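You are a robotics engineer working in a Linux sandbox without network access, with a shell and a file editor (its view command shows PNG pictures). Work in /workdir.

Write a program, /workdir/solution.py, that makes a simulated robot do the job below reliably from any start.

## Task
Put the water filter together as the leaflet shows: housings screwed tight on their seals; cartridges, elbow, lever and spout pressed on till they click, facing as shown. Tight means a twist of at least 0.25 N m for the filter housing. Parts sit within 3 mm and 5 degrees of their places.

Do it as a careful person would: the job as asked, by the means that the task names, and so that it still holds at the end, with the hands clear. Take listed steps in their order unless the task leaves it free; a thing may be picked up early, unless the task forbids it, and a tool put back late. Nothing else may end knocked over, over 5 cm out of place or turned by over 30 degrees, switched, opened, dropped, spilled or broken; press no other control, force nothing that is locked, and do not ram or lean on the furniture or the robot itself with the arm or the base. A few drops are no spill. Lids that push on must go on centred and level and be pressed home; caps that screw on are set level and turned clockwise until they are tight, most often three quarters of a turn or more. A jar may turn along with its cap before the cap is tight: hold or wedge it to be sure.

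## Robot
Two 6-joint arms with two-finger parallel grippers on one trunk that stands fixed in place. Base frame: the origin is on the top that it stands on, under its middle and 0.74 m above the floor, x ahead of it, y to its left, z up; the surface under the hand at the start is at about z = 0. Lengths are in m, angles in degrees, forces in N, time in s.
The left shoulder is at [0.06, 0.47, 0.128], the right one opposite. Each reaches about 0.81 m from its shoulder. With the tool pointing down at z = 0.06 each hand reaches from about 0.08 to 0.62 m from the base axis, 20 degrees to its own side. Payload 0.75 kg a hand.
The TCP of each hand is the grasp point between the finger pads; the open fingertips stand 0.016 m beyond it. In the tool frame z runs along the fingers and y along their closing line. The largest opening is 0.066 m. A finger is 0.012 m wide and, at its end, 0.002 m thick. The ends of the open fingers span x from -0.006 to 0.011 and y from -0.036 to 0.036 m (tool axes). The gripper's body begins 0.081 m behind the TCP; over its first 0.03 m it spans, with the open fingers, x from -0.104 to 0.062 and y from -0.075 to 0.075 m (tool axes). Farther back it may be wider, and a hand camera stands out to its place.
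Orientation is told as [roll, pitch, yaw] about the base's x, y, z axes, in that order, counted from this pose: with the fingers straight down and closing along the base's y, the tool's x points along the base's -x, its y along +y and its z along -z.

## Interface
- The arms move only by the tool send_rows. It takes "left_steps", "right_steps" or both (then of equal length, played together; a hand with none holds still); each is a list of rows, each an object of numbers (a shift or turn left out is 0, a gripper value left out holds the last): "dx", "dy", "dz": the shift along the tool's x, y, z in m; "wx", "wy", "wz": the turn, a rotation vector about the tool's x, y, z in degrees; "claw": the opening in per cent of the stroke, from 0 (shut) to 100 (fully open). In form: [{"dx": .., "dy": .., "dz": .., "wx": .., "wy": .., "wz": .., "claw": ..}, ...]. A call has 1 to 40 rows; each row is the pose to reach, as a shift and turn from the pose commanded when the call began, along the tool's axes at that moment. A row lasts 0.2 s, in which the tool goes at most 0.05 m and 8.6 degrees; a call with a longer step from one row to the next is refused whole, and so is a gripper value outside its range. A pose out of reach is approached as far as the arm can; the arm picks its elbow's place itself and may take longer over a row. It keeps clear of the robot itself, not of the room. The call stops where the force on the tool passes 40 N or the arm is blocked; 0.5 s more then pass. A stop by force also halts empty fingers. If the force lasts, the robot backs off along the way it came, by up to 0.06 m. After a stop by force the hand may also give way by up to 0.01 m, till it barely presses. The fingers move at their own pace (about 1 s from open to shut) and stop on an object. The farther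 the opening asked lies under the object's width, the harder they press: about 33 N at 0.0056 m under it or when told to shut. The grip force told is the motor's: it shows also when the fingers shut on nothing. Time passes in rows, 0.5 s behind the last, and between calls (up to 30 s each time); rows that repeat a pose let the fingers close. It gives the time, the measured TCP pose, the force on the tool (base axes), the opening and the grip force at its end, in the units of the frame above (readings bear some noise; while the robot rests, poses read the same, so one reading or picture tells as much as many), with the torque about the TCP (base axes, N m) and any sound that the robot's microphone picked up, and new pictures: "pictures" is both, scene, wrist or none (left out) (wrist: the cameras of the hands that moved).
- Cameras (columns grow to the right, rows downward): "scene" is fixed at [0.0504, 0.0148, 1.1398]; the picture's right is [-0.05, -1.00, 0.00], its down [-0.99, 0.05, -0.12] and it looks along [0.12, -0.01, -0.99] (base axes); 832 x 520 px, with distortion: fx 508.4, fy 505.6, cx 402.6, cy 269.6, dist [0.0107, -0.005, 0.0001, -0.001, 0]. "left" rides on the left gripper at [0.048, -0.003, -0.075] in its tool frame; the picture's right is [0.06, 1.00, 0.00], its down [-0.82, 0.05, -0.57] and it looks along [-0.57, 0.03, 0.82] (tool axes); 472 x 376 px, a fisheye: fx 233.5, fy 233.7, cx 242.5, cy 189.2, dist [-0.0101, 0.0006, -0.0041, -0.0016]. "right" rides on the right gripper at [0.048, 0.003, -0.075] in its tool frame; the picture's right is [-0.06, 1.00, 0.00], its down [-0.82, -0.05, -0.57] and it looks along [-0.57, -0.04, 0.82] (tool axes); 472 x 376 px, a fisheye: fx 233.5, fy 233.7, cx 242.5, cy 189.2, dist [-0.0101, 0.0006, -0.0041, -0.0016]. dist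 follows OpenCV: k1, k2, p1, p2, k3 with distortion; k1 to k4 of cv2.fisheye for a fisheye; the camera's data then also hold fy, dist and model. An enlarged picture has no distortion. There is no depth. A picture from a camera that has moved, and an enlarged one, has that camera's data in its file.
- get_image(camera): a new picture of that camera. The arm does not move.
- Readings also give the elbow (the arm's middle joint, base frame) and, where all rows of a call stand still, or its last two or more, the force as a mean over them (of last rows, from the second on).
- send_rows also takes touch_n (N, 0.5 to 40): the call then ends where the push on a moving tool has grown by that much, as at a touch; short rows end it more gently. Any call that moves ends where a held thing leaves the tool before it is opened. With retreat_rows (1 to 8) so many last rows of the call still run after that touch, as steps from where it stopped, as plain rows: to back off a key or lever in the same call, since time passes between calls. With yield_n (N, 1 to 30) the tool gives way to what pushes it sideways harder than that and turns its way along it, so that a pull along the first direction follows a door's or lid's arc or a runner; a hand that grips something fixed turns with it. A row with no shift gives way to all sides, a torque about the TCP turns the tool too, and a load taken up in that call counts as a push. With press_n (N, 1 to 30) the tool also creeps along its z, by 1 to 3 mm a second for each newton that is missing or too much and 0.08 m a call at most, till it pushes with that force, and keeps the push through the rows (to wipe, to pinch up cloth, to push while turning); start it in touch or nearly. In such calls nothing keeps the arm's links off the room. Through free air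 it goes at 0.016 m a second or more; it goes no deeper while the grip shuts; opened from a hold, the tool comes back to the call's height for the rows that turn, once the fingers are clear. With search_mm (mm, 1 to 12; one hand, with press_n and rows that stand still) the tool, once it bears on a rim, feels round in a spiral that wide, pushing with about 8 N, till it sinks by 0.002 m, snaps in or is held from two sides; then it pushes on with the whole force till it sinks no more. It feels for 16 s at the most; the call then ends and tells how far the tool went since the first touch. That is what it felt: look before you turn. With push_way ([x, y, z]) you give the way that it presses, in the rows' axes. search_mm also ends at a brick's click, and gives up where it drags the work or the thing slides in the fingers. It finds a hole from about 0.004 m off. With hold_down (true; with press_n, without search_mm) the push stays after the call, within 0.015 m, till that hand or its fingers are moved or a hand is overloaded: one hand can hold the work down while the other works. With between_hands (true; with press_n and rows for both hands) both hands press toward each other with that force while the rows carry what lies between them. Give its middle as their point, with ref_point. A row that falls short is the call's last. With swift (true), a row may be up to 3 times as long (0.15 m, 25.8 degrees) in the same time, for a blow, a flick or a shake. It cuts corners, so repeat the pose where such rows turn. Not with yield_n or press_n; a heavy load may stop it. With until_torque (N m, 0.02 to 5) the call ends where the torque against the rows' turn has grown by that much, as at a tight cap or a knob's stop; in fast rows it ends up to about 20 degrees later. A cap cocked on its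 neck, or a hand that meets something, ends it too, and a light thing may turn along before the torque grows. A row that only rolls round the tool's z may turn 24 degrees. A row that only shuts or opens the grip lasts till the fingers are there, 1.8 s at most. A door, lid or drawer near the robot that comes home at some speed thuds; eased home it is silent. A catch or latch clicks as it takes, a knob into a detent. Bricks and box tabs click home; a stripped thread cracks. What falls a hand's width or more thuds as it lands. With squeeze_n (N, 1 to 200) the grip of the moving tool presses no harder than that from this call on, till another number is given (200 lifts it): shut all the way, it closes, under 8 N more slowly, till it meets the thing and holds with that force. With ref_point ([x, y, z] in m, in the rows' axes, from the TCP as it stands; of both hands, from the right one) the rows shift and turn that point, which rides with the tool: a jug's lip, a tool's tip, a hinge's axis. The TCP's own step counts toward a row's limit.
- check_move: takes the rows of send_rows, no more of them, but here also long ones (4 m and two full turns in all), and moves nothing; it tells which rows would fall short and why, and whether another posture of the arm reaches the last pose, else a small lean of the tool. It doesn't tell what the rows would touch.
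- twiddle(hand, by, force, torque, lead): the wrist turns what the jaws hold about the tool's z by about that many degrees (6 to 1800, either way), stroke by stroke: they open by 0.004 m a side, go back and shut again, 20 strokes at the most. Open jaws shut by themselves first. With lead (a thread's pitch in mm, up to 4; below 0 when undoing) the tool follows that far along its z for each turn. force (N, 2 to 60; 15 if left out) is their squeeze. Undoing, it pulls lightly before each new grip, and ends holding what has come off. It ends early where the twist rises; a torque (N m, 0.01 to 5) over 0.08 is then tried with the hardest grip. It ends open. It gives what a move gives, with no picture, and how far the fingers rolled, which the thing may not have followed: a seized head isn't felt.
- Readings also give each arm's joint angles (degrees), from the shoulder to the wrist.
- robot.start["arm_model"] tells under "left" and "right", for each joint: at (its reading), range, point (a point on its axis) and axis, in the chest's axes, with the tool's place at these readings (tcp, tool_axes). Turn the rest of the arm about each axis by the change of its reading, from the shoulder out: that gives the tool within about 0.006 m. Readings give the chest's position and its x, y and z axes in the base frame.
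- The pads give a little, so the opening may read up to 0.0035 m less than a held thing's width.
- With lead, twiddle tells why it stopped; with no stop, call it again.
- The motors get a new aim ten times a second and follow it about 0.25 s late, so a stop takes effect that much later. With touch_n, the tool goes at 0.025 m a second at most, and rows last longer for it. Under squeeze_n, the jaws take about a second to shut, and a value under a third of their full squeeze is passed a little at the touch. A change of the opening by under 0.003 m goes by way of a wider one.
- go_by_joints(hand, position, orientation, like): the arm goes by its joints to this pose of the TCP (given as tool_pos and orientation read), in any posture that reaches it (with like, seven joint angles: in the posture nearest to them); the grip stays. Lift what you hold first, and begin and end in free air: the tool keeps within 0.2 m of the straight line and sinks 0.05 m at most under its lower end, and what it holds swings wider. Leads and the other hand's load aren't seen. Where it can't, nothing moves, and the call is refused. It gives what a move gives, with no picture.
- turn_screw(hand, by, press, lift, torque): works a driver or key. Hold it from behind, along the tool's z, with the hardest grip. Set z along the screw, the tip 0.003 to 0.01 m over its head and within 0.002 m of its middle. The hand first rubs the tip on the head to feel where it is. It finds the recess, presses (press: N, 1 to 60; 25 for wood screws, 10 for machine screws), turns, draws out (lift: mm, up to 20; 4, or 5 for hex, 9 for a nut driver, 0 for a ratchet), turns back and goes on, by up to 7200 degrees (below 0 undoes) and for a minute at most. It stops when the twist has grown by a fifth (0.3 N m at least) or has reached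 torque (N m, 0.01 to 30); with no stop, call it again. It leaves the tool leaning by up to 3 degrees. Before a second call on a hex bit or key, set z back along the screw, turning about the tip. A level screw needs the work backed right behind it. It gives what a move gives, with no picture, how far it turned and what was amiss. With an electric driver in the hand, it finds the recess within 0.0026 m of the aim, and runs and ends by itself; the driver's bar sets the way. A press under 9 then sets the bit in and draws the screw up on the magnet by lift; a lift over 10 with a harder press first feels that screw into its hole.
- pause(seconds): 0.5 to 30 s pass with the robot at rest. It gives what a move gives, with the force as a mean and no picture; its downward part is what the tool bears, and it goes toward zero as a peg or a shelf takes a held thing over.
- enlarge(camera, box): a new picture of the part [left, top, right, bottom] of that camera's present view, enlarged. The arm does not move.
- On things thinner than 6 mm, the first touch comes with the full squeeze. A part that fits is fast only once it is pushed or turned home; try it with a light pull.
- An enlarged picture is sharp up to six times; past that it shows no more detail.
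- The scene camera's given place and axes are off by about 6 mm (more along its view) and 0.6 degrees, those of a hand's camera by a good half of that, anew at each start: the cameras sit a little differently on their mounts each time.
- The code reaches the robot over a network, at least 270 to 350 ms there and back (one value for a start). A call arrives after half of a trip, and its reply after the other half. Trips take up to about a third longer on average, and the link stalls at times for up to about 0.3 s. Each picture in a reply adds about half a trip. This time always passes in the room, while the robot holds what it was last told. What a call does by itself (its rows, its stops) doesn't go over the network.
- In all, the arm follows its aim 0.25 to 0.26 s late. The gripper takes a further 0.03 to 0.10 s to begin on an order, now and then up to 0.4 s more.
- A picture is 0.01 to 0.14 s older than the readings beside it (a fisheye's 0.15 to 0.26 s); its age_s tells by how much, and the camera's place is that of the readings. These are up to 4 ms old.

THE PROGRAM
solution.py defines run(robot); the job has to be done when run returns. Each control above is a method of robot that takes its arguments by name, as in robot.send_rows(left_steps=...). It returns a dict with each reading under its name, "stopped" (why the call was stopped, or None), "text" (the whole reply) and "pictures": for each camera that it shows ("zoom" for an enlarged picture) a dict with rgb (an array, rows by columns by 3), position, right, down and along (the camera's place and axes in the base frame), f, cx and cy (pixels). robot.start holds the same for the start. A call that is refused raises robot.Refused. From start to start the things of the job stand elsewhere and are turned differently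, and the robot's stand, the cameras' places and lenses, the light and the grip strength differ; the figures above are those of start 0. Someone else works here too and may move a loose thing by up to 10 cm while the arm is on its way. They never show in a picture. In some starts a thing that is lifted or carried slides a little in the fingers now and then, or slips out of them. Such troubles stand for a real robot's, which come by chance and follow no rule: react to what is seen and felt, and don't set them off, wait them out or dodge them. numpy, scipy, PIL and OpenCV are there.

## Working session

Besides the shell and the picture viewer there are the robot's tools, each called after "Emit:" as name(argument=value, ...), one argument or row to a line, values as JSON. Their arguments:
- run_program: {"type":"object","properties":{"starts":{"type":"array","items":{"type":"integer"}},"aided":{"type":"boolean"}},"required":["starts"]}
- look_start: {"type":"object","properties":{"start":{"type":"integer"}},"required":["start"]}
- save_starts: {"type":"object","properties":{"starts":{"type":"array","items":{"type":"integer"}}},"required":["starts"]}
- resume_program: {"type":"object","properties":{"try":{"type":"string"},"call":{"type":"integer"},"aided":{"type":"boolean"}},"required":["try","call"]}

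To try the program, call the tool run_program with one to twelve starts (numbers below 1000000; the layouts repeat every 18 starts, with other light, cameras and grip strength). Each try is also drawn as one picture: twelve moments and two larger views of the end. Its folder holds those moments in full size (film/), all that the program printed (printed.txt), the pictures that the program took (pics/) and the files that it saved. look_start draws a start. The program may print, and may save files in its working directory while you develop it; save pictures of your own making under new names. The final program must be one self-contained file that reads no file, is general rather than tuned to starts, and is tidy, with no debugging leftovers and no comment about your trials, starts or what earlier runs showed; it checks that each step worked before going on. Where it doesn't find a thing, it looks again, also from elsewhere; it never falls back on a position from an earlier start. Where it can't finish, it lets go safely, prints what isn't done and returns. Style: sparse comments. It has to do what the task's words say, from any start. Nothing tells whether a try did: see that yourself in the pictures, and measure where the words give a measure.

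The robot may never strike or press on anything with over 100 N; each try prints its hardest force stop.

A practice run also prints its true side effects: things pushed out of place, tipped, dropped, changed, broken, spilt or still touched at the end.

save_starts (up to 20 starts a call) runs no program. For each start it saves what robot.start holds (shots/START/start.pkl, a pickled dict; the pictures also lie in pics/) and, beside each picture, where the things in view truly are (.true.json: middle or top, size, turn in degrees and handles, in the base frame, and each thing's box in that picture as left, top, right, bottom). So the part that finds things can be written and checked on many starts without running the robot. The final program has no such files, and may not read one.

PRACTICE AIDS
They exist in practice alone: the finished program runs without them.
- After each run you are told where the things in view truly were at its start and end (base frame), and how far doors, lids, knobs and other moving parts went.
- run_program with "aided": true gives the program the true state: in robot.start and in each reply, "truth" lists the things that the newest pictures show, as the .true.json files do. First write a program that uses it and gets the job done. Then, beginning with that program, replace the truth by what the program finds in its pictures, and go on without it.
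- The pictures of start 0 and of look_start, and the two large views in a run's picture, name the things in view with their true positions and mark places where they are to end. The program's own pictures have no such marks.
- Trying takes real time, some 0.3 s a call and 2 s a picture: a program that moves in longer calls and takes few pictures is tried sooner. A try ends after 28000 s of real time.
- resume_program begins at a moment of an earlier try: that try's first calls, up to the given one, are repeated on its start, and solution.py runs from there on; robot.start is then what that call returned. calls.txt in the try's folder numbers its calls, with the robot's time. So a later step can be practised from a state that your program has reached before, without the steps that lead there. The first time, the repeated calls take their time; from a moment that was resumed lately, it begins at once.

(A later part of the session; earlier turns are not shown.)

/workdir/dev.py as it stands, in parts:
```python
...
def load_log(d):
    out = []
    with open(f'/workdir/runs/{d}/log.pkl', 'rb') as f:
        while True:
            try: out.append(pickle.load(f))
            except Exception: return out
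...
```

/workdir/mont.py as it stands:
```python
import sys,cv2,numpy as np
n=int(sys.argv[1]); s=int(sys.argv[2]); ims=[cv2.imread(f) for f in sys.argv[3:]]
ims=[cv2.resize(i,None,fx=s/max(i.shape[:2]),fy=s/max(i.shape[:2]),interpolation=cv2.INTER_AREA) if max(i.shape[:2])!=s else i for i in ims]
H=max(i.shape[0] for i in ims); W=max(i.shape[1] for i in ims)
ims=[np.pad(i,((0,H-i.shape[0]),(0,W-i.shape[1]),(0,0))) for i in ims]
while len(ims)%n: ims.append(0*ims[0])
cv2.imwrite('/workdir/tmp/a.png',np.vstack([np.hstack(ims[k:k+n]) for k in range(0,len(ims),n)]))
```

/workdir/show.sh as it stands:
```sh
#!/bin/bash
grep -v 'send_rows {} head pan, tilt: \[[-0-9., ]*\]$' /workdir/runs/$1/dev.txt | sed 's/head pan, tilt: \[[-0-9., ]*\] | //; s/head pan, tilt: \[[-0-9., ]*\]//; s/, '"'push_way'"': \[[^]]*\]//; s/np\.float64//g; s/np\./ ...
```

```bash
cd /workdir && for r in 3 5; do ./show.sh 019_start$r | grep -E 'PLAN|STROKE|TROUBLE|DONE|check|press|inspect|heard' | cut -c1-150 | head -75; echo; done
```

```text
[60 151s]   inspect housing True est-true [-4.1,-3.5,-0.9] yaw 1.9/13 tilt 0.3/0
[69 176s]   inspect spout True est-true [-2.8,-4.3,-2.1] yaw -80.4/-81 tilt 2.1/2
[79 225s]   inspect elbow True est-true [-3.5,-5.0,-0.6] yaw -83.6/-83 tilt 89.6/90
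[80 234s] PLAN first seal left True 0.37 row 2 lean 2 0 yaw -0
[121 296s]   check first seal ['0.96/47','0.90/314'] 0.2 tilt 0.5 yaw 89.7 TRUE mid [-50.1,30.3,34.0] yaw -180 tilt 0
[121 296s] DONE first seal
[121 296s] PLAN second seal left True 1.24 row 1 lean 21 20 yaw -0
[169 377s]   check second seal ['0.90/83','0.90/303'] 0.1 tilt 0.7 yaw 29.0 TRUE mid [50.0,30.8,34.0] yaw 122 tilt 0
[169 377s] DONE second seal
[169 377s] PLAN elbow left True 3.65 row 37 lean 20 70 yaw 60
[204 434s]   check elbow ['0.94/56','0.92/189'] 1.4 tilt 0.2 yaw 58.6 TRUE mid [-77.1,-54.7,56.0] yaw 59 tilt 0
[204 434s] STROKE left 52 -59 1.5
[221 471s]   press 2 [-0.4,-1.6,-1.7] [-0.1,0.2,0.0] F [6,-8,-3] T [-0.05,0.05,-0.01] []
[222 473s]   press 5 [-0.3,-1.2,-2.0] [-0.2,-0.1,0.0] F [7,-12,0] T [0.03,0.09,0.02] []
[223 475s]   press 8 [-0.6,-0.8,-2.1] [-0.2,0.1,-0.2] F [2,-6,-2] T [-0.45,-0.15,-0.01] []
[224 477s] send_rows {} heard: snap
[224 477s]   press 12 [-0.9,-0.9,-2.8] [-0.2,-0.0,-0.2] F [4,-10,-2] T [-0.11,-0.01,-0.04] ['snap']
[225 479s] send_rows {} heard: pop
[228 482s]   check elbow ['0.82/89'] 0.1 tilt 0.2 yaw -0.6 TRUE mid [-81.4,-46.9,56.0] yaw -1 tilt 0
[228 482s] TROUBLE the elbow has not clicked
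[241 508s] STROKE left 51 1 1.5
[255 532s] send_rows {} heard: snap
[255 532s]   press 2 [1.0,-0.8,0.1] [-0.4,-0.2,0.1] F [0,-1,5] T [0.1,0.25,0.02] ['snap','pop','snap']
[259 537s]   check elbow ['0.96/73'] -0.1 tilt 0.1 yaw 0.5 TRUE mid [-81.4,-46.9,55.0] yaw 0 tilt 0
[259 537s] DONE elbow
[259 537s] PLAN lever right True 0.3 row 43 lean 0 0 yaw -0
[289 595s]   press 2 [0.0,-1.4,-1.2] [0.2,-0.2,-0.1] F [2,1,8] T [-0.3,0.17,0.05] []
[290 597s] send_rows {} heard: snap
[290 597s]   press 5 [0.0,-0.8,-1.9] [-0.3,0.2,0.0] F [-7,-9,6] T [0.18,-0.32,-0.01] ['snap']
[296 601s]   check lever ['0.99/70','0.84/211'] -1.3 tilt 0.7 yaw -0.1 TRUE mid [72.2,-61.5,52.0] yaw 0 tilt 0
[296 601s] DONE lever
[296 601s] PLAN sediment cartridge left True 0.36 row 4 lean 29 30 yaw -0
[328 658s]   press 2 [3.2,-0.5,4.3] [-0.5,-0.6,0.3] F [-2,5,8] T [0.16,0.06,0.03] []
[329 660s]   press 5 [3.1,-0.5,3.6] [-0.1,-0.3,-0.1] F [-2,4,9] T [-0.04,-0.21,0.03] []
[330 662s] send_rows {} heard: snap
[330 662s]   press 8 [-0.1,1.7,-0.2] [0.2,0.2,0.3] F [0,4,10] T [-0.23,-0.39,-0.06] ['snap']
[336 666s]   check sediment cartridge ['0.85/81','0.87/105'] 0.5 tilt 1.5 yaw 43.4 TRUE mid [-51.1,30.2,98.0] yaw 6 tilt 1
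[336 666s] DONE sediment cartridge
[336 666s] PLAN carbon cartridge left True 0.59 row 4 lean 29 30 yaw 0
[368 725s] send_rows {} heard: snap
[368 725s]   press 2 [2.2,-1.4,0.3] [-0.4,-0.7,-0.0] F [2,-4,10] T [-0.2,-0.08,-0.12] ['snap']
[374 730s]   check carbon cartridge ['0.98/200','0.93/360'] 0.0 tilt 0.7 yaw 13.2 TRUE mid [50.0,30.8,98.0] yaw 127 tilt 1
[374 730s] DONE carbon cartridge
[374 730s] PLAN first housing right True 0.61 row 1 lean 44 45 yaw 0
[425 814s]   check first housing ['0.72/161','0.94/346'] 8.3 tilt 0.1 yaw 119.6 TRUE mid [-50.1,30.3,117.0] yaw 129 tilt 0
[425 814s] STROKE left 7 -135 3.9
[482 998s]   check first housing ['0.92/263'] -0.2 tilt 0.2 yaw 92.5 TRUE mid [-50.1,29.3,108.0] yaw 122 tilt 0
[482 998s] DONE first housing
[482 998s] PLAN second housing right True 0.42 row 2 lean 29 30 yaw 0
[530 1073s]   check second housing ['0.83/85','0.99/348'] 8.7 tilt 0.3 yaw 106.1 TRUE mid [50.0,29.8,117.0] yaw 115 tilt 0
[530 1073s] STROKE right 6 -165 3.3
[579 1233s]   check second housing ['0.89/281'] -0.2 tilt 0.3 yaw -11.8 TRUE mid [50.0,30.8,108.0] yaw 108 tilt 0
[579 1233s] DONE second housing
[579 1233s] PLAN spout right True 0.45 row 149 lean 2 0 yaw 0
[613 1287s] TROUBLE the spout cannot be made out in the hand
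[624 1320s] PLAN spout right True 1.4 row 149 lean 47 0 yaw 0
[646 1363s] send_rows {} heard: snap
[646 1363s]   press 2 [0.2,-0.2,-1.3] [-0.1,0.1,0.2] F [2,5,15] T [-0.49,0.04,0.04] ['snap']
[652 1367s]   check spout ['0.60/196','0.82/288'] -1.7 tilt 0.2 yaw -0.5 TRUE mid [0.6,-74.0,117.0] yaw 0 tilt 0
[652 1367s] DONE spout

[69 178s]   inspect housing True est-true [-0.6,2.1,-2.9] yaw 0.1/138 tilt 0.7/0
[78 204s]   inspect spout True est-true [-1.1,1.9,-2.3] yaw -88.6/-90 tilt 1.8/2
[79 217s] PLAN first seal left True 0.21 row 2 lean 1 0 yaw -0
[114 266s]   check first seal ['0.94/106','0.50/331'] 0.3 tilt 0.6 yaw 79.1 TRUE mid [-50.5,30.1,34.0] yaw 168 tilt 0
[114 266s] DONE first seal
[114 266s] PLAN second seal left True 0.45 row 2 lean 1 0 yaw 0
[154 328s]   check second seal ['0.85/117','0.50/312'] 0.0 tilt 0.6 yaw 64.1 TRUE mid [49.5,29.9,34.0] yaw 145 tilt 0
[154 328s] DONE second seal
[154 328s] PLAN elbow left False 2.85 row 43 lean 11 15 yaw -97
[186 392s]   inspect elbow True est-true [-5.9,0.5,-0.2] yaw 173.5/173 tilt 90.4/90
[186 392s] PLAN elbow left True 2.08 row 10 lean 30 60 yaw -0
[214 443s] send_rows {} heard: snap
[214 443s]   press 2 [0.2,-0.0,-0.4] [-0.2,-0.1,-0.2] F [2,-1,7] T [0.09,0.18,-0.17] ['snap']
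[220 448s]   check elbow ['0.96/41','0.96/169'] 0.4 tilt 0.4 yaw -0.1 TRUE mid [-80.2,-47.4,55.0] yaw 0 tilt 0
[220 448s] DONE elbow
[220 448s] PLAN lever right True 0.21 row 51 lean 0 0 yaw -0
[246 496s] send_rows {} heard: snap
[246 496s]   press 2 [-0.4,0.0,-1.3] [-0.0,-0.0,0.0] F [0,3,10] T [-0.42,-0.01,0.11] ['snap']
[252 500s]   check lever ['0.98/69','0.89/222'] -1.5 tilt 0.6 yaw 0.2 TRUE mid [72.1,-60.8,52.0] yaw 0 tilt 0
[252 500s] DONE lever
[252 500s] PLAN sediment cartridge left True 0.1 row 6 lean 1 0 yaw -0
[280 550s]   press 2 [0.2,-0.4,1.8] [-0.2,-0.2,0.1] F [-1,2,12] T [0.43,0.21,-0.02] []
[281 552s] send_rows {} heard: snap
[281 552s]   press 5 [0.0,-0.1,0.4] [-0.2,0.0,-0.0] F [-3,2,9] T [-0.06,-0.11,-0.04] ['snap']
[287 556s]   check sediment cartridge ['0.93/90','0.76/76'] 0.9 tilt 1.2 yaw 44.8 TRUE mid [-50.5,30.1,99.0] yaw 9 tilt 1
[287 556s] DONE sediment cartridge
[287 556s] PLAN carbon cartridge left True 0.22 row 6 lean 0 0 yaw 0
[316 608s] send_rows {} heard: snap
[316 608s]   press 2 [-1.5,-0.5,-0.6] [-0.1,0.1,-0.0] F [3,-7,12] T [0.54,0.26,0.01] ['snap']
[322 614s]   check carbon cartridge ['0.90/181','0.87/355'] -0.6 tilt 0.3 yaw 17.7 TRUE mid [49.5,29.9,99.0] yaw 132 tilt 1
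[322 614s] DONE carbon cartridge
[322 614s] PLAN first housing left True 0.52 row 2 lean 29 30 yaw 0
[372 688s]   check first housing ['0.84/97','0.95/358'] 8.4 tilt 0.2 yaw 90.0 TRUE mid [-50.5,30.1,117.0] yaw -38 tilt 0
[372 688s] STROKE left 4 -210 2.2
[428 867s]   check first housing ['0.96/348'] -0.8 tilt 0.2 yaw 26.9 TRUE mid [-50.0,30.0,108.0] yaw -49 tilt 0
[428 867s] DONE first housing
[428 867s] PLAN second housing right True 0.6 row 2 lean 30 30 yaw -0
[479 950s]   check second housing ['0.79/126','0.97/354'] 8.4 tilt 0.3 yaw 152.8 TRUE mid [50.0,30.0,117.0] yaw -75 tilt 0
[479 950s] STROKE left 7 -165 3.5
[533 1122s]   check second housing ['0.83/265'] -0.0 tilt 0.1 yaw 20.6 TRUE mid [50.0,30.0,108.0] yaw -84 tilt 0
[533 1122s] DONE second housing
[533 1122s] PLAN spout right True 0.74 row 98 lean 30 30 yaw 0
[576 1201s]   press 2 [-2.8,5.2,5.9] [1.2,0.0,0.0] F [1,5,16] T [0.14,0.01,-0.01] []
[577 1203s]   press 5 [-2.7,1.6,5.3] [0.5,-0.0,0.2] F [-5,-8,9] T [0.49,-0.05,-0.11] []
[578 1204s]   press 8 [-1.6,-0.7,5.2] [-0.1,0.1,0.1] F [-6,-8,13] T [0.51,-0.09,-0.13] []
[579 1206s]   press 12 [-0.1,-1.9,2.8] [-0.5,-0.2,0.4] F [-5,-8,14] T [0.37,0.02,-0.14] []
[580 1208s]   press 16 [1.4,-4.7,-5.4] [-1.3,-0.0,-0.1] F [-2,0,19] T [0.19,0.02,0.0] []
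[581 1210s]   press 20 [2.1,-5.5,-7.7] [-0.9,-0.3,0.1] F [3,8,17] T [-0.07,-0.09,0.09] []
[587 1215s]   check spout ['0.29/178','0.31/447'] -7.7 tilt 0.0 yaw 0.1 TRUE mid [-75.0,-96.0,30.0] yaw 85 tilt 109
[587 1215s] TROUBLE the spout is not where it was
[622 1310s]   inspect spout False est-true [123.2,-512.6,55.5] yaw -179.1/-5 tilt 2.3/109
[631 1348s]   inspect spout True est-true [376.5,-796.6,51.3] yaw 21.3/-5 tilt 38.0/109
[632 1356s] PLAN spout right True 1.09 row 199 lean 16 24 yaw -0
[636 1364s] TROUBLE the spout is not where it was
[657 1407s]   inspect spout False est-true [211.6,189.2,71.8] yaw -90.0/-5 tilt 1.4/109
[666 1432s]   inspect spout False est-true [491.3,532.9,50.5] yaw -64.9/-5 tilt 3.0/109
[676 1464s]   inspect spout False est-true [456.3,517.1,53.0] yaw -64.4/-5 tilt 4.5/109
[676 1464s] TROUBLE the spout is not where it was
[708 1555s]   inspect spout False est-true [148.1,528.2,-19.9] yaw 56.8/-5 tilt 92.0/109
[717 1585s]   inspect spout False est-true [297.5,528.2,-19.9] yaw 49.1/-5 tilt 92.0/109
[727 1621s]   inspect spout False est-true [169.4,535.3,-19.9] yaw 64.4/-5 tilt 92.0/109
[727 1621s] TROUBLE the spout is not where it was
[759 1710s]   inspect spout True est-true [-11.5,-0.2,-0.4] yaw -10.8/-5 tilt 110.2/109
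[760 1719s] PLAN spout left True 1.96 row 289 lean 39 75 yaw -0
[763 1728s] TROUBLE the spout is not where it was
[784 1776s]   inspect spout True est-true [-1.1,7.8,11.9] yaw 33.8/-5 tilt 92.0/109
[785 1784s] PLAN spout left True 1.89 row 84 lean 47 45 yaw -0
[788 1791s] TROUBLE the spout is not where it was
[820 1880s]   inspect spout False est-true [26.7,505.8,-22.3] yaw 120.1/-5 tilt 92.0/109
[905 2144s]   inspect spout False est-true [48.6,-767.1,-22.3] yaw -87.0/-5 tilt 92.0/109
[906 2181s] TROUBLE no spout can be brought to its place
[926 2227s]   inspect spout False est-true [147.4,-168.4,83.8] yaw -2.0/-5 tilt 2.2/109
[935 2260s]   inspect spout False est-true [41.4,-781.1,-19.9] yaw -142.2/-5 tilt 92.0/109
[956 2330s]   inspect spout False est-true [548.5,66.3,-22.0] yaw -157.1/-5 tilt 91.3/109
[965 2355s]   inspect spout False est-true [513.5,76.8,-19.7] yaw 166.7/-5 tilt 90.8/109
```

```bash
cd /workdir && ./show.sh 019_start5 | awk '/\[533 .*PLAN/{p=1} /\[58[89]/{p=0} p' | head -32 | cut -c1-170; echo;  ./show.sh 019_start3 | awk '/\[579 .*PLAN/{p=1} /TROUBLE/{if(p)exit} p' | cut -c1-170; ls runs/019_start5/o05[3-8]*; python mont.py 4 400 $(ls runs/019_start5/o05[4-8]*_{measure,check}*.jpg | sort)
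```

```text
[533 1122s] PLAN spout right True 0.74 row 98 lean 30 30 yaw 0
[538 1135s]   sight spout 0.78 431 [1.0,-0.8,-2.1] [-1.3,-0.7,-0.7] est-true [-0.1,1.1,-4.2] yaw -89.4/-90 tilt 2.4/2
[542 1140s]   sight spout 0.84 340 [1.0,0.5,0.8] [0.4,-1.6,0.4] est-true [0.8,1.6,-3.5] yaw -89.0/-90 tilt 3.8/2
[544 1145s]   width 9.0
[551 1158s]   base 0.79/144 anchor 0.65/292 [1.8,-0.0,1.0] [-0.2,0.1,-0.2]
[551 1158s]   measure ['0.49/156','0.53/159'] [0.0,-0.0,-0.0] [0.0,0.0,0.0] est-true [-4.4,0.2,19.6] yaw -89.7/-84 tilt 0.2/2
[551 1158s]   measure ['0.54/157','0.65/164'] [-0.6,0.6,10.0] [-0.4,0.5,11.9] est-true [-3.7,-4.3,29.9] yaw -77.8/-84 tilt 0.6/2
[560 1171s]   base 0.78/139 anchor 0.69/296 [2.1,-0.1,1.2] [-0.3,0.1,-0.3]
[560 1171s]   measure ['0.51/168','0.84/191'] [-0.0,-0.0,0.0] [0.0,0.0,0.0] est-true [-5.7,-4.5,4.1] yaw -89.8/-96 tilt 0.1/2
[560 1171s]   measure ['0.44/171','0.86/199'] [3.9,-0.5,-4.4] [-1.3,-1.5,-5.9] est-true [-3.8,-0.2,-1.1] yaw -95.7/-96 tilt 2.0/2
[569 1183s]   base 0.81/145 anchor 0.73/292 [1.9,-0.3,1.3] [-0.2,0.1,-0.3]
[569 1183s]   measure ['0.58/164','0.88/201'] [-2.4,0.9,-0.5] [0.3,0.9,-3.4] est-true [-4.8,0.8,-1.0] yaw -93.2/-94 tilt 1.0/0
[569 1183s]   measure ['0.57/169','0.82/210'] [-15.2,1.6,-5.6] [0.3,6.5,-3.8] est-true [-9.4,1.5,-4.0] yaw -93.6/-94 tilt 6.6/0
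[574 1195s]   hover [-1.1,-0.4,19.6] [0.2,0.2,-0.1]
[575 1199s]   lowered [-0.6,0.3,6.7] [-0.0,0.2,-0.2] F [3,6,11] T [-0.29,0.06,0.1] []
[576 1201s]   press 2 [-2.8,5.2,5.9] [1.2,0.0,0.0] F [1,5,16] T [0.14,0.01,-0.01] []
[577 1203s]   press 5 [-2.7,1.6,5.3] [0.5,-0.0,0.2] F [-5,-8,9] T [0.49,-0.05,-0.11] []
[578 1204s]   press 8 [-1.6,-0.7,5.2] [-0.1,0.1,0.1] F [-6,-8,13] T [0.51,-0.09,-0.13] []
[579 1206s]   press 12 [-0.1,-1.9,2.8] [-0.5,-0.2,0.4] F [-5,-8,14] T [0.37,0.02,-0.14] []
[580 1208s]   press 16 [1.4,-4.7,-5.4] [-1.3,-0.0,-0.1] F [-2,0,19] T [0.19,0.02,0.0] []
[581 1210s]   press 20 [2.1,-5.5,-7.7] [-0.9,-0.3,0.1] F [3,8,17] T [-0.07,-0.09,0.09] []
[587 1215s]   base 0.85/253 anchor 0.65/312 [0.9,0.1,1.4] [-0.2,0.1,-0.1]
[587 1215s]   check spout ['0.29/178','0.31/447'] -7.7 tilt 0.0 yaw 0.1 TRUE mid [-75.0,-96.0,30.0] yaw 85 tilt 109
[587 1215s] TROUBLE the spout is not where it was
[595 1236s]   sweep [0.21 0.06] 62 4.753 2 [0.68 0.68]
[598 1240s]   sweep [0.35 0.49] 128 1.0 4 [0.68 0.68]
[602 1250s]   sweep [ 0.49 -0.4 ] 120 0.96 6 [0.68 0.68]
[602 1250s]   review base 0.85
[602 1250s]   review leaflet 0.92
[602 1250s]   review tray 0.81
[602 1250s]   review tray 0.77
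[602 1250s]   rank spout ['0.80/0.42','0.80/0.32','0.80/0.20','0.80/0.17','0.80/0.09'] (False,'est-true [187.1,-445.5,55.6] yaw -89.1/-5 tilt 2.1/109')

[579 1233s] PLAN spout right True 0.45 row 149 lean 2 0 yaw 0
[583 1241s]   sight spout 0.79 261 [0.1,-1.4,-0.4] [-1.0,-0.2,-1.0] est-true [-4.7,-2.4,-2.7] yaw -81.2/-81 tilt 1.5/2
[588 1248s]   sight spout 0.79 369 [0.1,-0.6,-1.2] [-0.3,0.5,0.0] est-true [-4.7,-2.9,-3.7] yaw -81.2/-81 tilt 1.2/2
[591 1255s]   width 9.2
[598 1267s]   base 0.82/201 anchor 0.68/206 [0.7,0.5,-0.1] [0.1,0.2,-0.6]
[598 1267s]   measure ['0.49/101','0.71/337'] [5.8,-0.8,3.0] [-0.9,-2.5,-0.5] est-true [-2.7,-3.3,-1.0] yaw -92.5/-92 tilt 3.0/3
[598 1267s]   measure ['0.48/99','0.69/339'] [7.0,-1.3,4.0] [-1.0,-3.0,-0.8] est-true [-2.2,-3.4,-0.4] yaw -92.7/-92 tilt 3.5/3
[604 1275s]   base 0.87/197 anchor 0.68/200 [0.8,0.6,-0.1] [0.1,0.0,-0.5]
[604 1275s]   measure ['0.44/117','0.72/337'] [-1.4,1.1,-1.7] [0.3,0.4,0.5] est-true [-2.1,-3.1,-1.2] yaw -91.3/-91 tilt 0.4/1
[604 1275s]   measure ['0.50/96','0.66/342'] [-5.5,2.5,-3.3] [0.9,2.4,0.6] est-true [-3.4,-2.7,-1.8] yaw -91.2/-91 tilt 2.5/1
[613 1287s]   base 0.84/198 anchor 0.70/198 [0.9,0.5,-0.3] [0.2,-0.0,-0.5]
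[613 1287s]   measure ['0.52/109','0.70/348'] [0.1,-1.0,0.7] [-0.3,-0.1,0.0] est-true [-4.1,-2.6,-2.5] yaw -91.7/-91 tilt 0.5/2
[613 1287s]   measure ['0.45/120','0.56/129'] [0.0,0.0,-0.0] [0.0,0.0,0.0] est-true [-4.1,-2.0,-3.1] yaw -91.8/-91 tilt 0.5/2
runs/019_start5/o0534_check0.jpg
runs/019_start5/o0539_sight.jpg
runs/019_start5/o0543_sight.jpg
runs/019_start5/o0552_measure0.jpg
runs/019_start5/o0552_measure1.jpg
runs/019_start5/o0561_measure0.jpg
runs/019_start5/o0561_measure1.jpg
runs/019_start5/o0570_measure0.jpg
runs/019_start5/o0570_measure1.jpg
runs/019_start5/o0588_check0.jpg
runs/019_start5/o0588_check1.jpg
```

View /workdir/tmp/a.png

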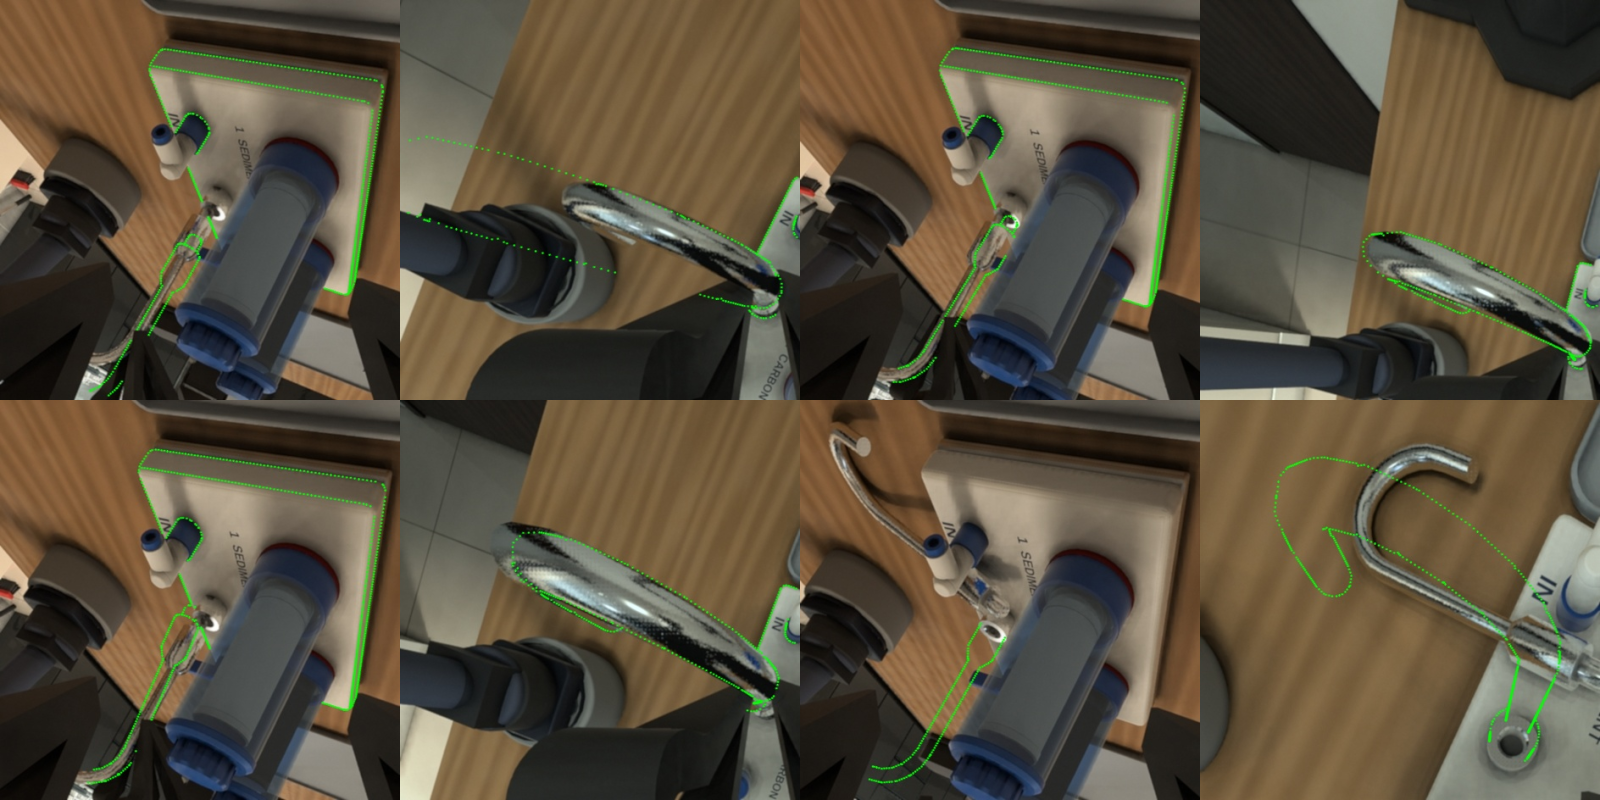

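```bash
cd /workdir && python mont.py 3 640 runs/019_start5/o0570_measure0.jpg $(ls runs/019_start3/o0{599,614}_measure*.jpg) runs/019_start0/o0765_measure0.jpg
```

```text
(no output)
```

View /workdir/tmp/a.png

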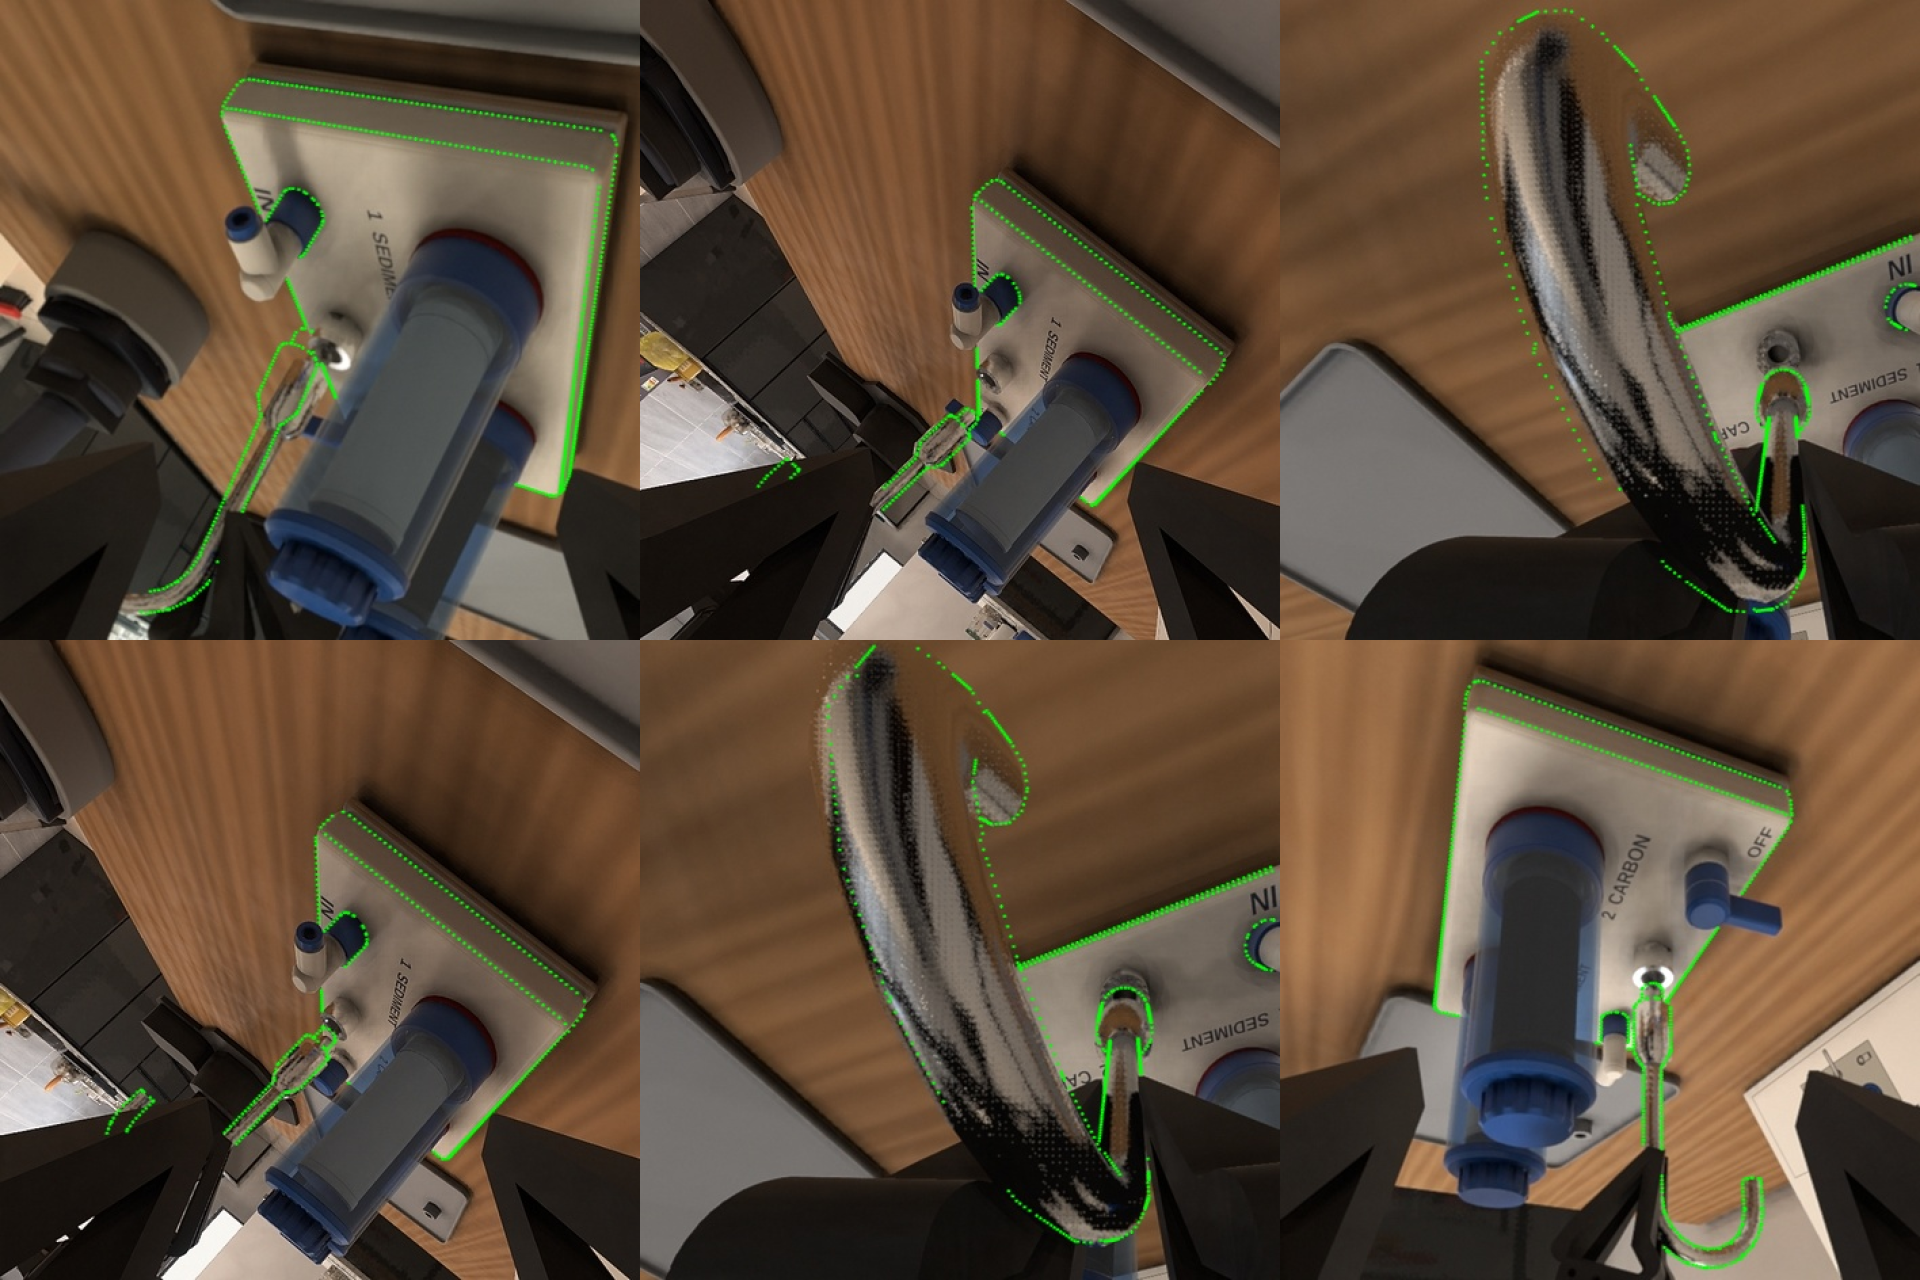

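```bash
cd /workdir && cat > t25.py <<'E'
from dev import *
def show(run, a, b, side):
    log = load_log(run)
    for n in range(a, b):
        d = log[n]
        if side + '_tool_pos' in d and d['call'] == 'send_rows':
            rows = d['args'].get(side + '_steps')
            print(n, d['t'], len(rows) if rows else '-', d[side + '_tool_pos'], d[side + '_orientation'], 'w', d[side + '_gripper_width'], 'g', d[side + '_grasp_force'], 'F', d[side + '_wrist_force'], d.get('heard', ''), (d['stopped'] or '')[:50])
if __name__ == '__main__':
    for a in sys.argv[1:]:
        run, i, j, side = a.split(','); show(run, int(i), int(j), side); print()
E
python t25.py 019_start0,432,437,right 019_start0,470,475,right 019_start5,543,549,right 019_start5,444,452,right 019_start3,494,504,right
```

```text
432 848.5 3 [0.5482, -0.2536, 0.1502] [1.2, 31.3, 165.6] w 0.0612 g 0.0 F [-9.4, -7.2, -3.4]  
433 849.9 1 [0.5483, -0.253, 0.151] [1.2, 31.5, 165.4] w 0.0379 g 32.9 F [-7.4, -5.6, 0.5]  
434 852.2 8 [0.5466, -0.2539, 0.189] [1.2, 31.4, 165.3] w 0.0379 g 33.0 F [-0.4, -0.8, -7.5]  
435 856.1 22 [0.3586, -0.0854, 0.3124] [0.7, 32.5, -161.4] w 0.0001 g 23.6 F [-2.2, -2.9, -0.1]  stopped in row 15 (right hand): the held thing lef
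436 857.2 - [0.3592, -0.0852, 0.3119] [0.7, 32.5, -161.4] w 0.0001 g 23.7 F [-3.0, -2.9, 0.5]  

470 930.8 3 [0.2333, -0.1963, 0.1555] [-0.6, -25.2, 43.2] w 0.0611 g 0.0 F [0.0, 1.2, 5.2]  
471 932.1 1 [0.234, -0.1965, 0.1551] [-1.0, -25.3, 43.5] w 0.0378 g 32.5 F [0.0, 1.7, 9.0]  
472 934.4 7 [0.2348, -0.1965, 0.1951] [-1.3, -25.1, 43.5] w 0.0378 g 32.7 F [0.1, 1.3, -10.0]  
473 937.9 15 [0.2594, -0.0598, 0.3277] [-1.5, -24.3, 48.8] w 0.0002 g 22.7 F [4.6, 12.2, 7.4] thud stopped in row 13 (right hand): the held thing lef
474 939.3 1 [0.2584, -0.0611, 0.3271] [-1.5, -24.1, 48.8] w 0.0219 g 0.1 F [4.1, 13.0, 8.8]  

543 1143.5 6 [0.3657, -0.3112, 0.127] [5.8, 29.7, -58.5] w 0.0319 g 0.0 F [1.6, -0.6, 4.6]  
544 1144.9 1 [0.3657, -0.3111, 0.1265] [5.8, 29.7, -58.6] w 0.009 g 32.7 F [3.3, -3.0, 9.1]  
545 1147.2 7 [0.3642, -0.3106, 0.166] [5.7, 30.0, -58.6] w 0.009 g 33.1 F [1.3, 0.3, -8.9]  
546 1153.7 27 [0.1972, 0.0582, 0.1928] [-0.8, 32.4, -61.6] w 0.0089 g 32.9 F [-5.0, -14.2, -3.8]  
547 1158.3 - [0.1972, 0.059, 0.1934] [-0.7, 32.5, -61.5] w 0.0089 g 33.7 F [-3.4, -9.8, -2.0]  

447 908.1 8 [0.2715, 0.0087, 0.3085] [-2.4, 35.3, -92.0] w 0.038 g 33.4 F [8.3, 16.0, 7.2]  
448 909.6 3 [0.2708, 0.0067, 0.3108] [-2.1, 35.8, -92.1] w 0.038 g 32.5 F [7.5, 14.5, 5.1]  
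449 911.1 3 [0.2701, 0.0053, 0.3112] [-2.8, 35.8, -92.4] w 0.038 g 33.3 F [6.0, 10.9, 2.8]  
450 912.5 3 [0.2702, 0.0051, 0.3115] [-2.7, 35.8, -92.4] w 0.038 g 33.3 F [1.3, 2.0, -5.3]  
451 914.0 3 [0.2705, 0.0063, 0.3116] [-2.3, 36.1, -92.2] w 0.038 g 32.9 F [9.7, 13.6, 6.6]  

494 1022.7 7 [0.2477, -0.3107, 0.1502] [-5.5, 27.2, -169.7] w 0.0607 g 0.1 F [-2.5, 0.3, 5.6]  
495 1024.7 1 [0.2484, -0.3112, 0.1502] [-5.3, 27.3, -169.6] w 0.039 g 21.0 F [-4.0, 0.0, 4.2]  
496 1027.0 7 [0.2458, -0.3116, 0.1886] [-5.2, 27.4, -168.8] w 0.039 g 20.9 F [3.0, 1.9, -7.7]  
497 1031.5 17 [0.348, -0.0876, 0.3157] [-5.7, 28.1, -154.9] w 0.039 g 20.8 F [-5.8, -10.7, -10.1]  
498 1035.3 - [0.348, -0.0871, 0.316] [-5.8, 28.2, -154.9] w 0.039 g 20.7 F [-5.2, -7.8, -7.1]  
503 1040.0 6 [0.3489, -0.0884, 0.2992] [-5.8, 27.8, -155.0] w 0.039 g 20.9 F [7.8, 14.1, 7.0]  
```

```bash
cd /workdir && ./show.sh 019_start0 | grep -E 'sediment|review|sweep' | head -48 | cut -c1-190
```

```text
[5 11s]   sweep [ 0.3 -0. ] 88 6.012 2 [0.6  0.58]
[26 80s]   sweep [ 0.35 -0.4 ] 129 1.0 2 [0.72 0.58]
[30 87s]   sweep [0.35 0.32] 134 1.0 4 [0.73 0.72]
[34 94s]   sweep [ 0.12 -0.08] 78 0.707 6 [0.73 0.72]
[38 102s]   sweep [0.52 0.6 ] 55 0.564 8 [0.73 0.72]
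[41 108s]   sweep [0.56 0.  ] 55 0.539 10 [0.73 0.72]
[44 114s]   sweep [0.15 0.63] 34 0.389 12 [0.73 0.73]
[48 123s]   sweep [ 0.63 -0.29] 18 0.247 14 [0.74 0.73]
[52 134s]   sweep [0.04 0.31] 6 0.098 16 [0.74 0.73]
[52 134s]   review base 0.91
[71 186s]   rank sediment [] []
[71 186s]   rank sediment ['0.85/0.95','0.37/0.43','0.39/0.43','0.35/0.33','0.39/0.12'] (False,'est-true [-1.2,-1.2,0.5] yaw 4.3/-136 tilt 0.7/0')
[167 347s]   sweep [0.32 0.19] 74 6.069 2 [0.74 0.73]
[171 354s]   sweep [ 0.49 -0.4 ] 127 0.969 4 [0.74 0.73]
[175 361s]   sweep [0.52 0.53] 120 0.964 6 [0.74 0.73]
[175 361s]   review base 0.88
[175 361s]   review leaflet 0.96
[175 361s]   review tray 0.73
[175 361s]   review tray 0.93
[175 361s]   review housing 0.88
[175 361s]   review housing 0.92
[175 361s]   review carbon 0.85
[175 361s]   review lever None
[175 361s]   review sediment 0.87
[175 361s]   review spout 0.22
[199 441s]   sweep [ 0.32 -0.11] 5 0.809 8 [0.74 0.73]
[202 445s]   sweep [ 0.11 -0.19] 76 0.699 10 [0.74 0.73]
[206 454s]   sweep [0.16 0.61] 40 0.421 12 [0.74 0.73]
[206 454s]   review base 0.96
[206 454s]   review leaflet 0.88
[206 454s]   review tray 0.89
[206 454s]   review tray 0.86
[206 454s]   review housing 0.97
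[206 454s]   review housing 0.93
[206 454s]   review carbon 0.9
[206 454s]   review lever 0.79
[206 454s]   review sediment 0.9
[206 454s]   review elbow None
[339 698s] PLAN sediment cartridge left True 0.26 row 5 lean 22 15 yaw 0
[343 706s]   sight sediment 1.0 150 [-0.9,3.3,0.0] [-0.3,-0.3,-0.2] est-true [2.8,-3.1,0.0] yaw 6.4/-136 tilt 7.9/0
[347 711s]   sight sediment 1.0 150 [-0.7,1.1,0.2] [1.6,0.6,-0.7] est-true [2.1,-1.9,0.3] yaw 5.6/-136 tilt 6.4/0
[382 761s]   check sediment cartridge ['0.98/121','0.84/39'] -0.0 tilt 0.4 yaw -102.0 TRUE mid [-50.1,29.6,98.0] yaw 114 tilt 0
[382 761s] DONE sediment cartridge
[441 869s]   sweep [ 0.36 -0.1 ] 70 5.457 2 [0.74 0.73]
[445 878s]   sweep [0.25 0.11] 19 1.856 4 [0.74 0.73]
[448 882s]   sweep [0.35 0.46] 132 1.0 6 [0.74 0.73]
[448 882s]   review base 0.9
[448 882s]   review leaflet 0.68
```

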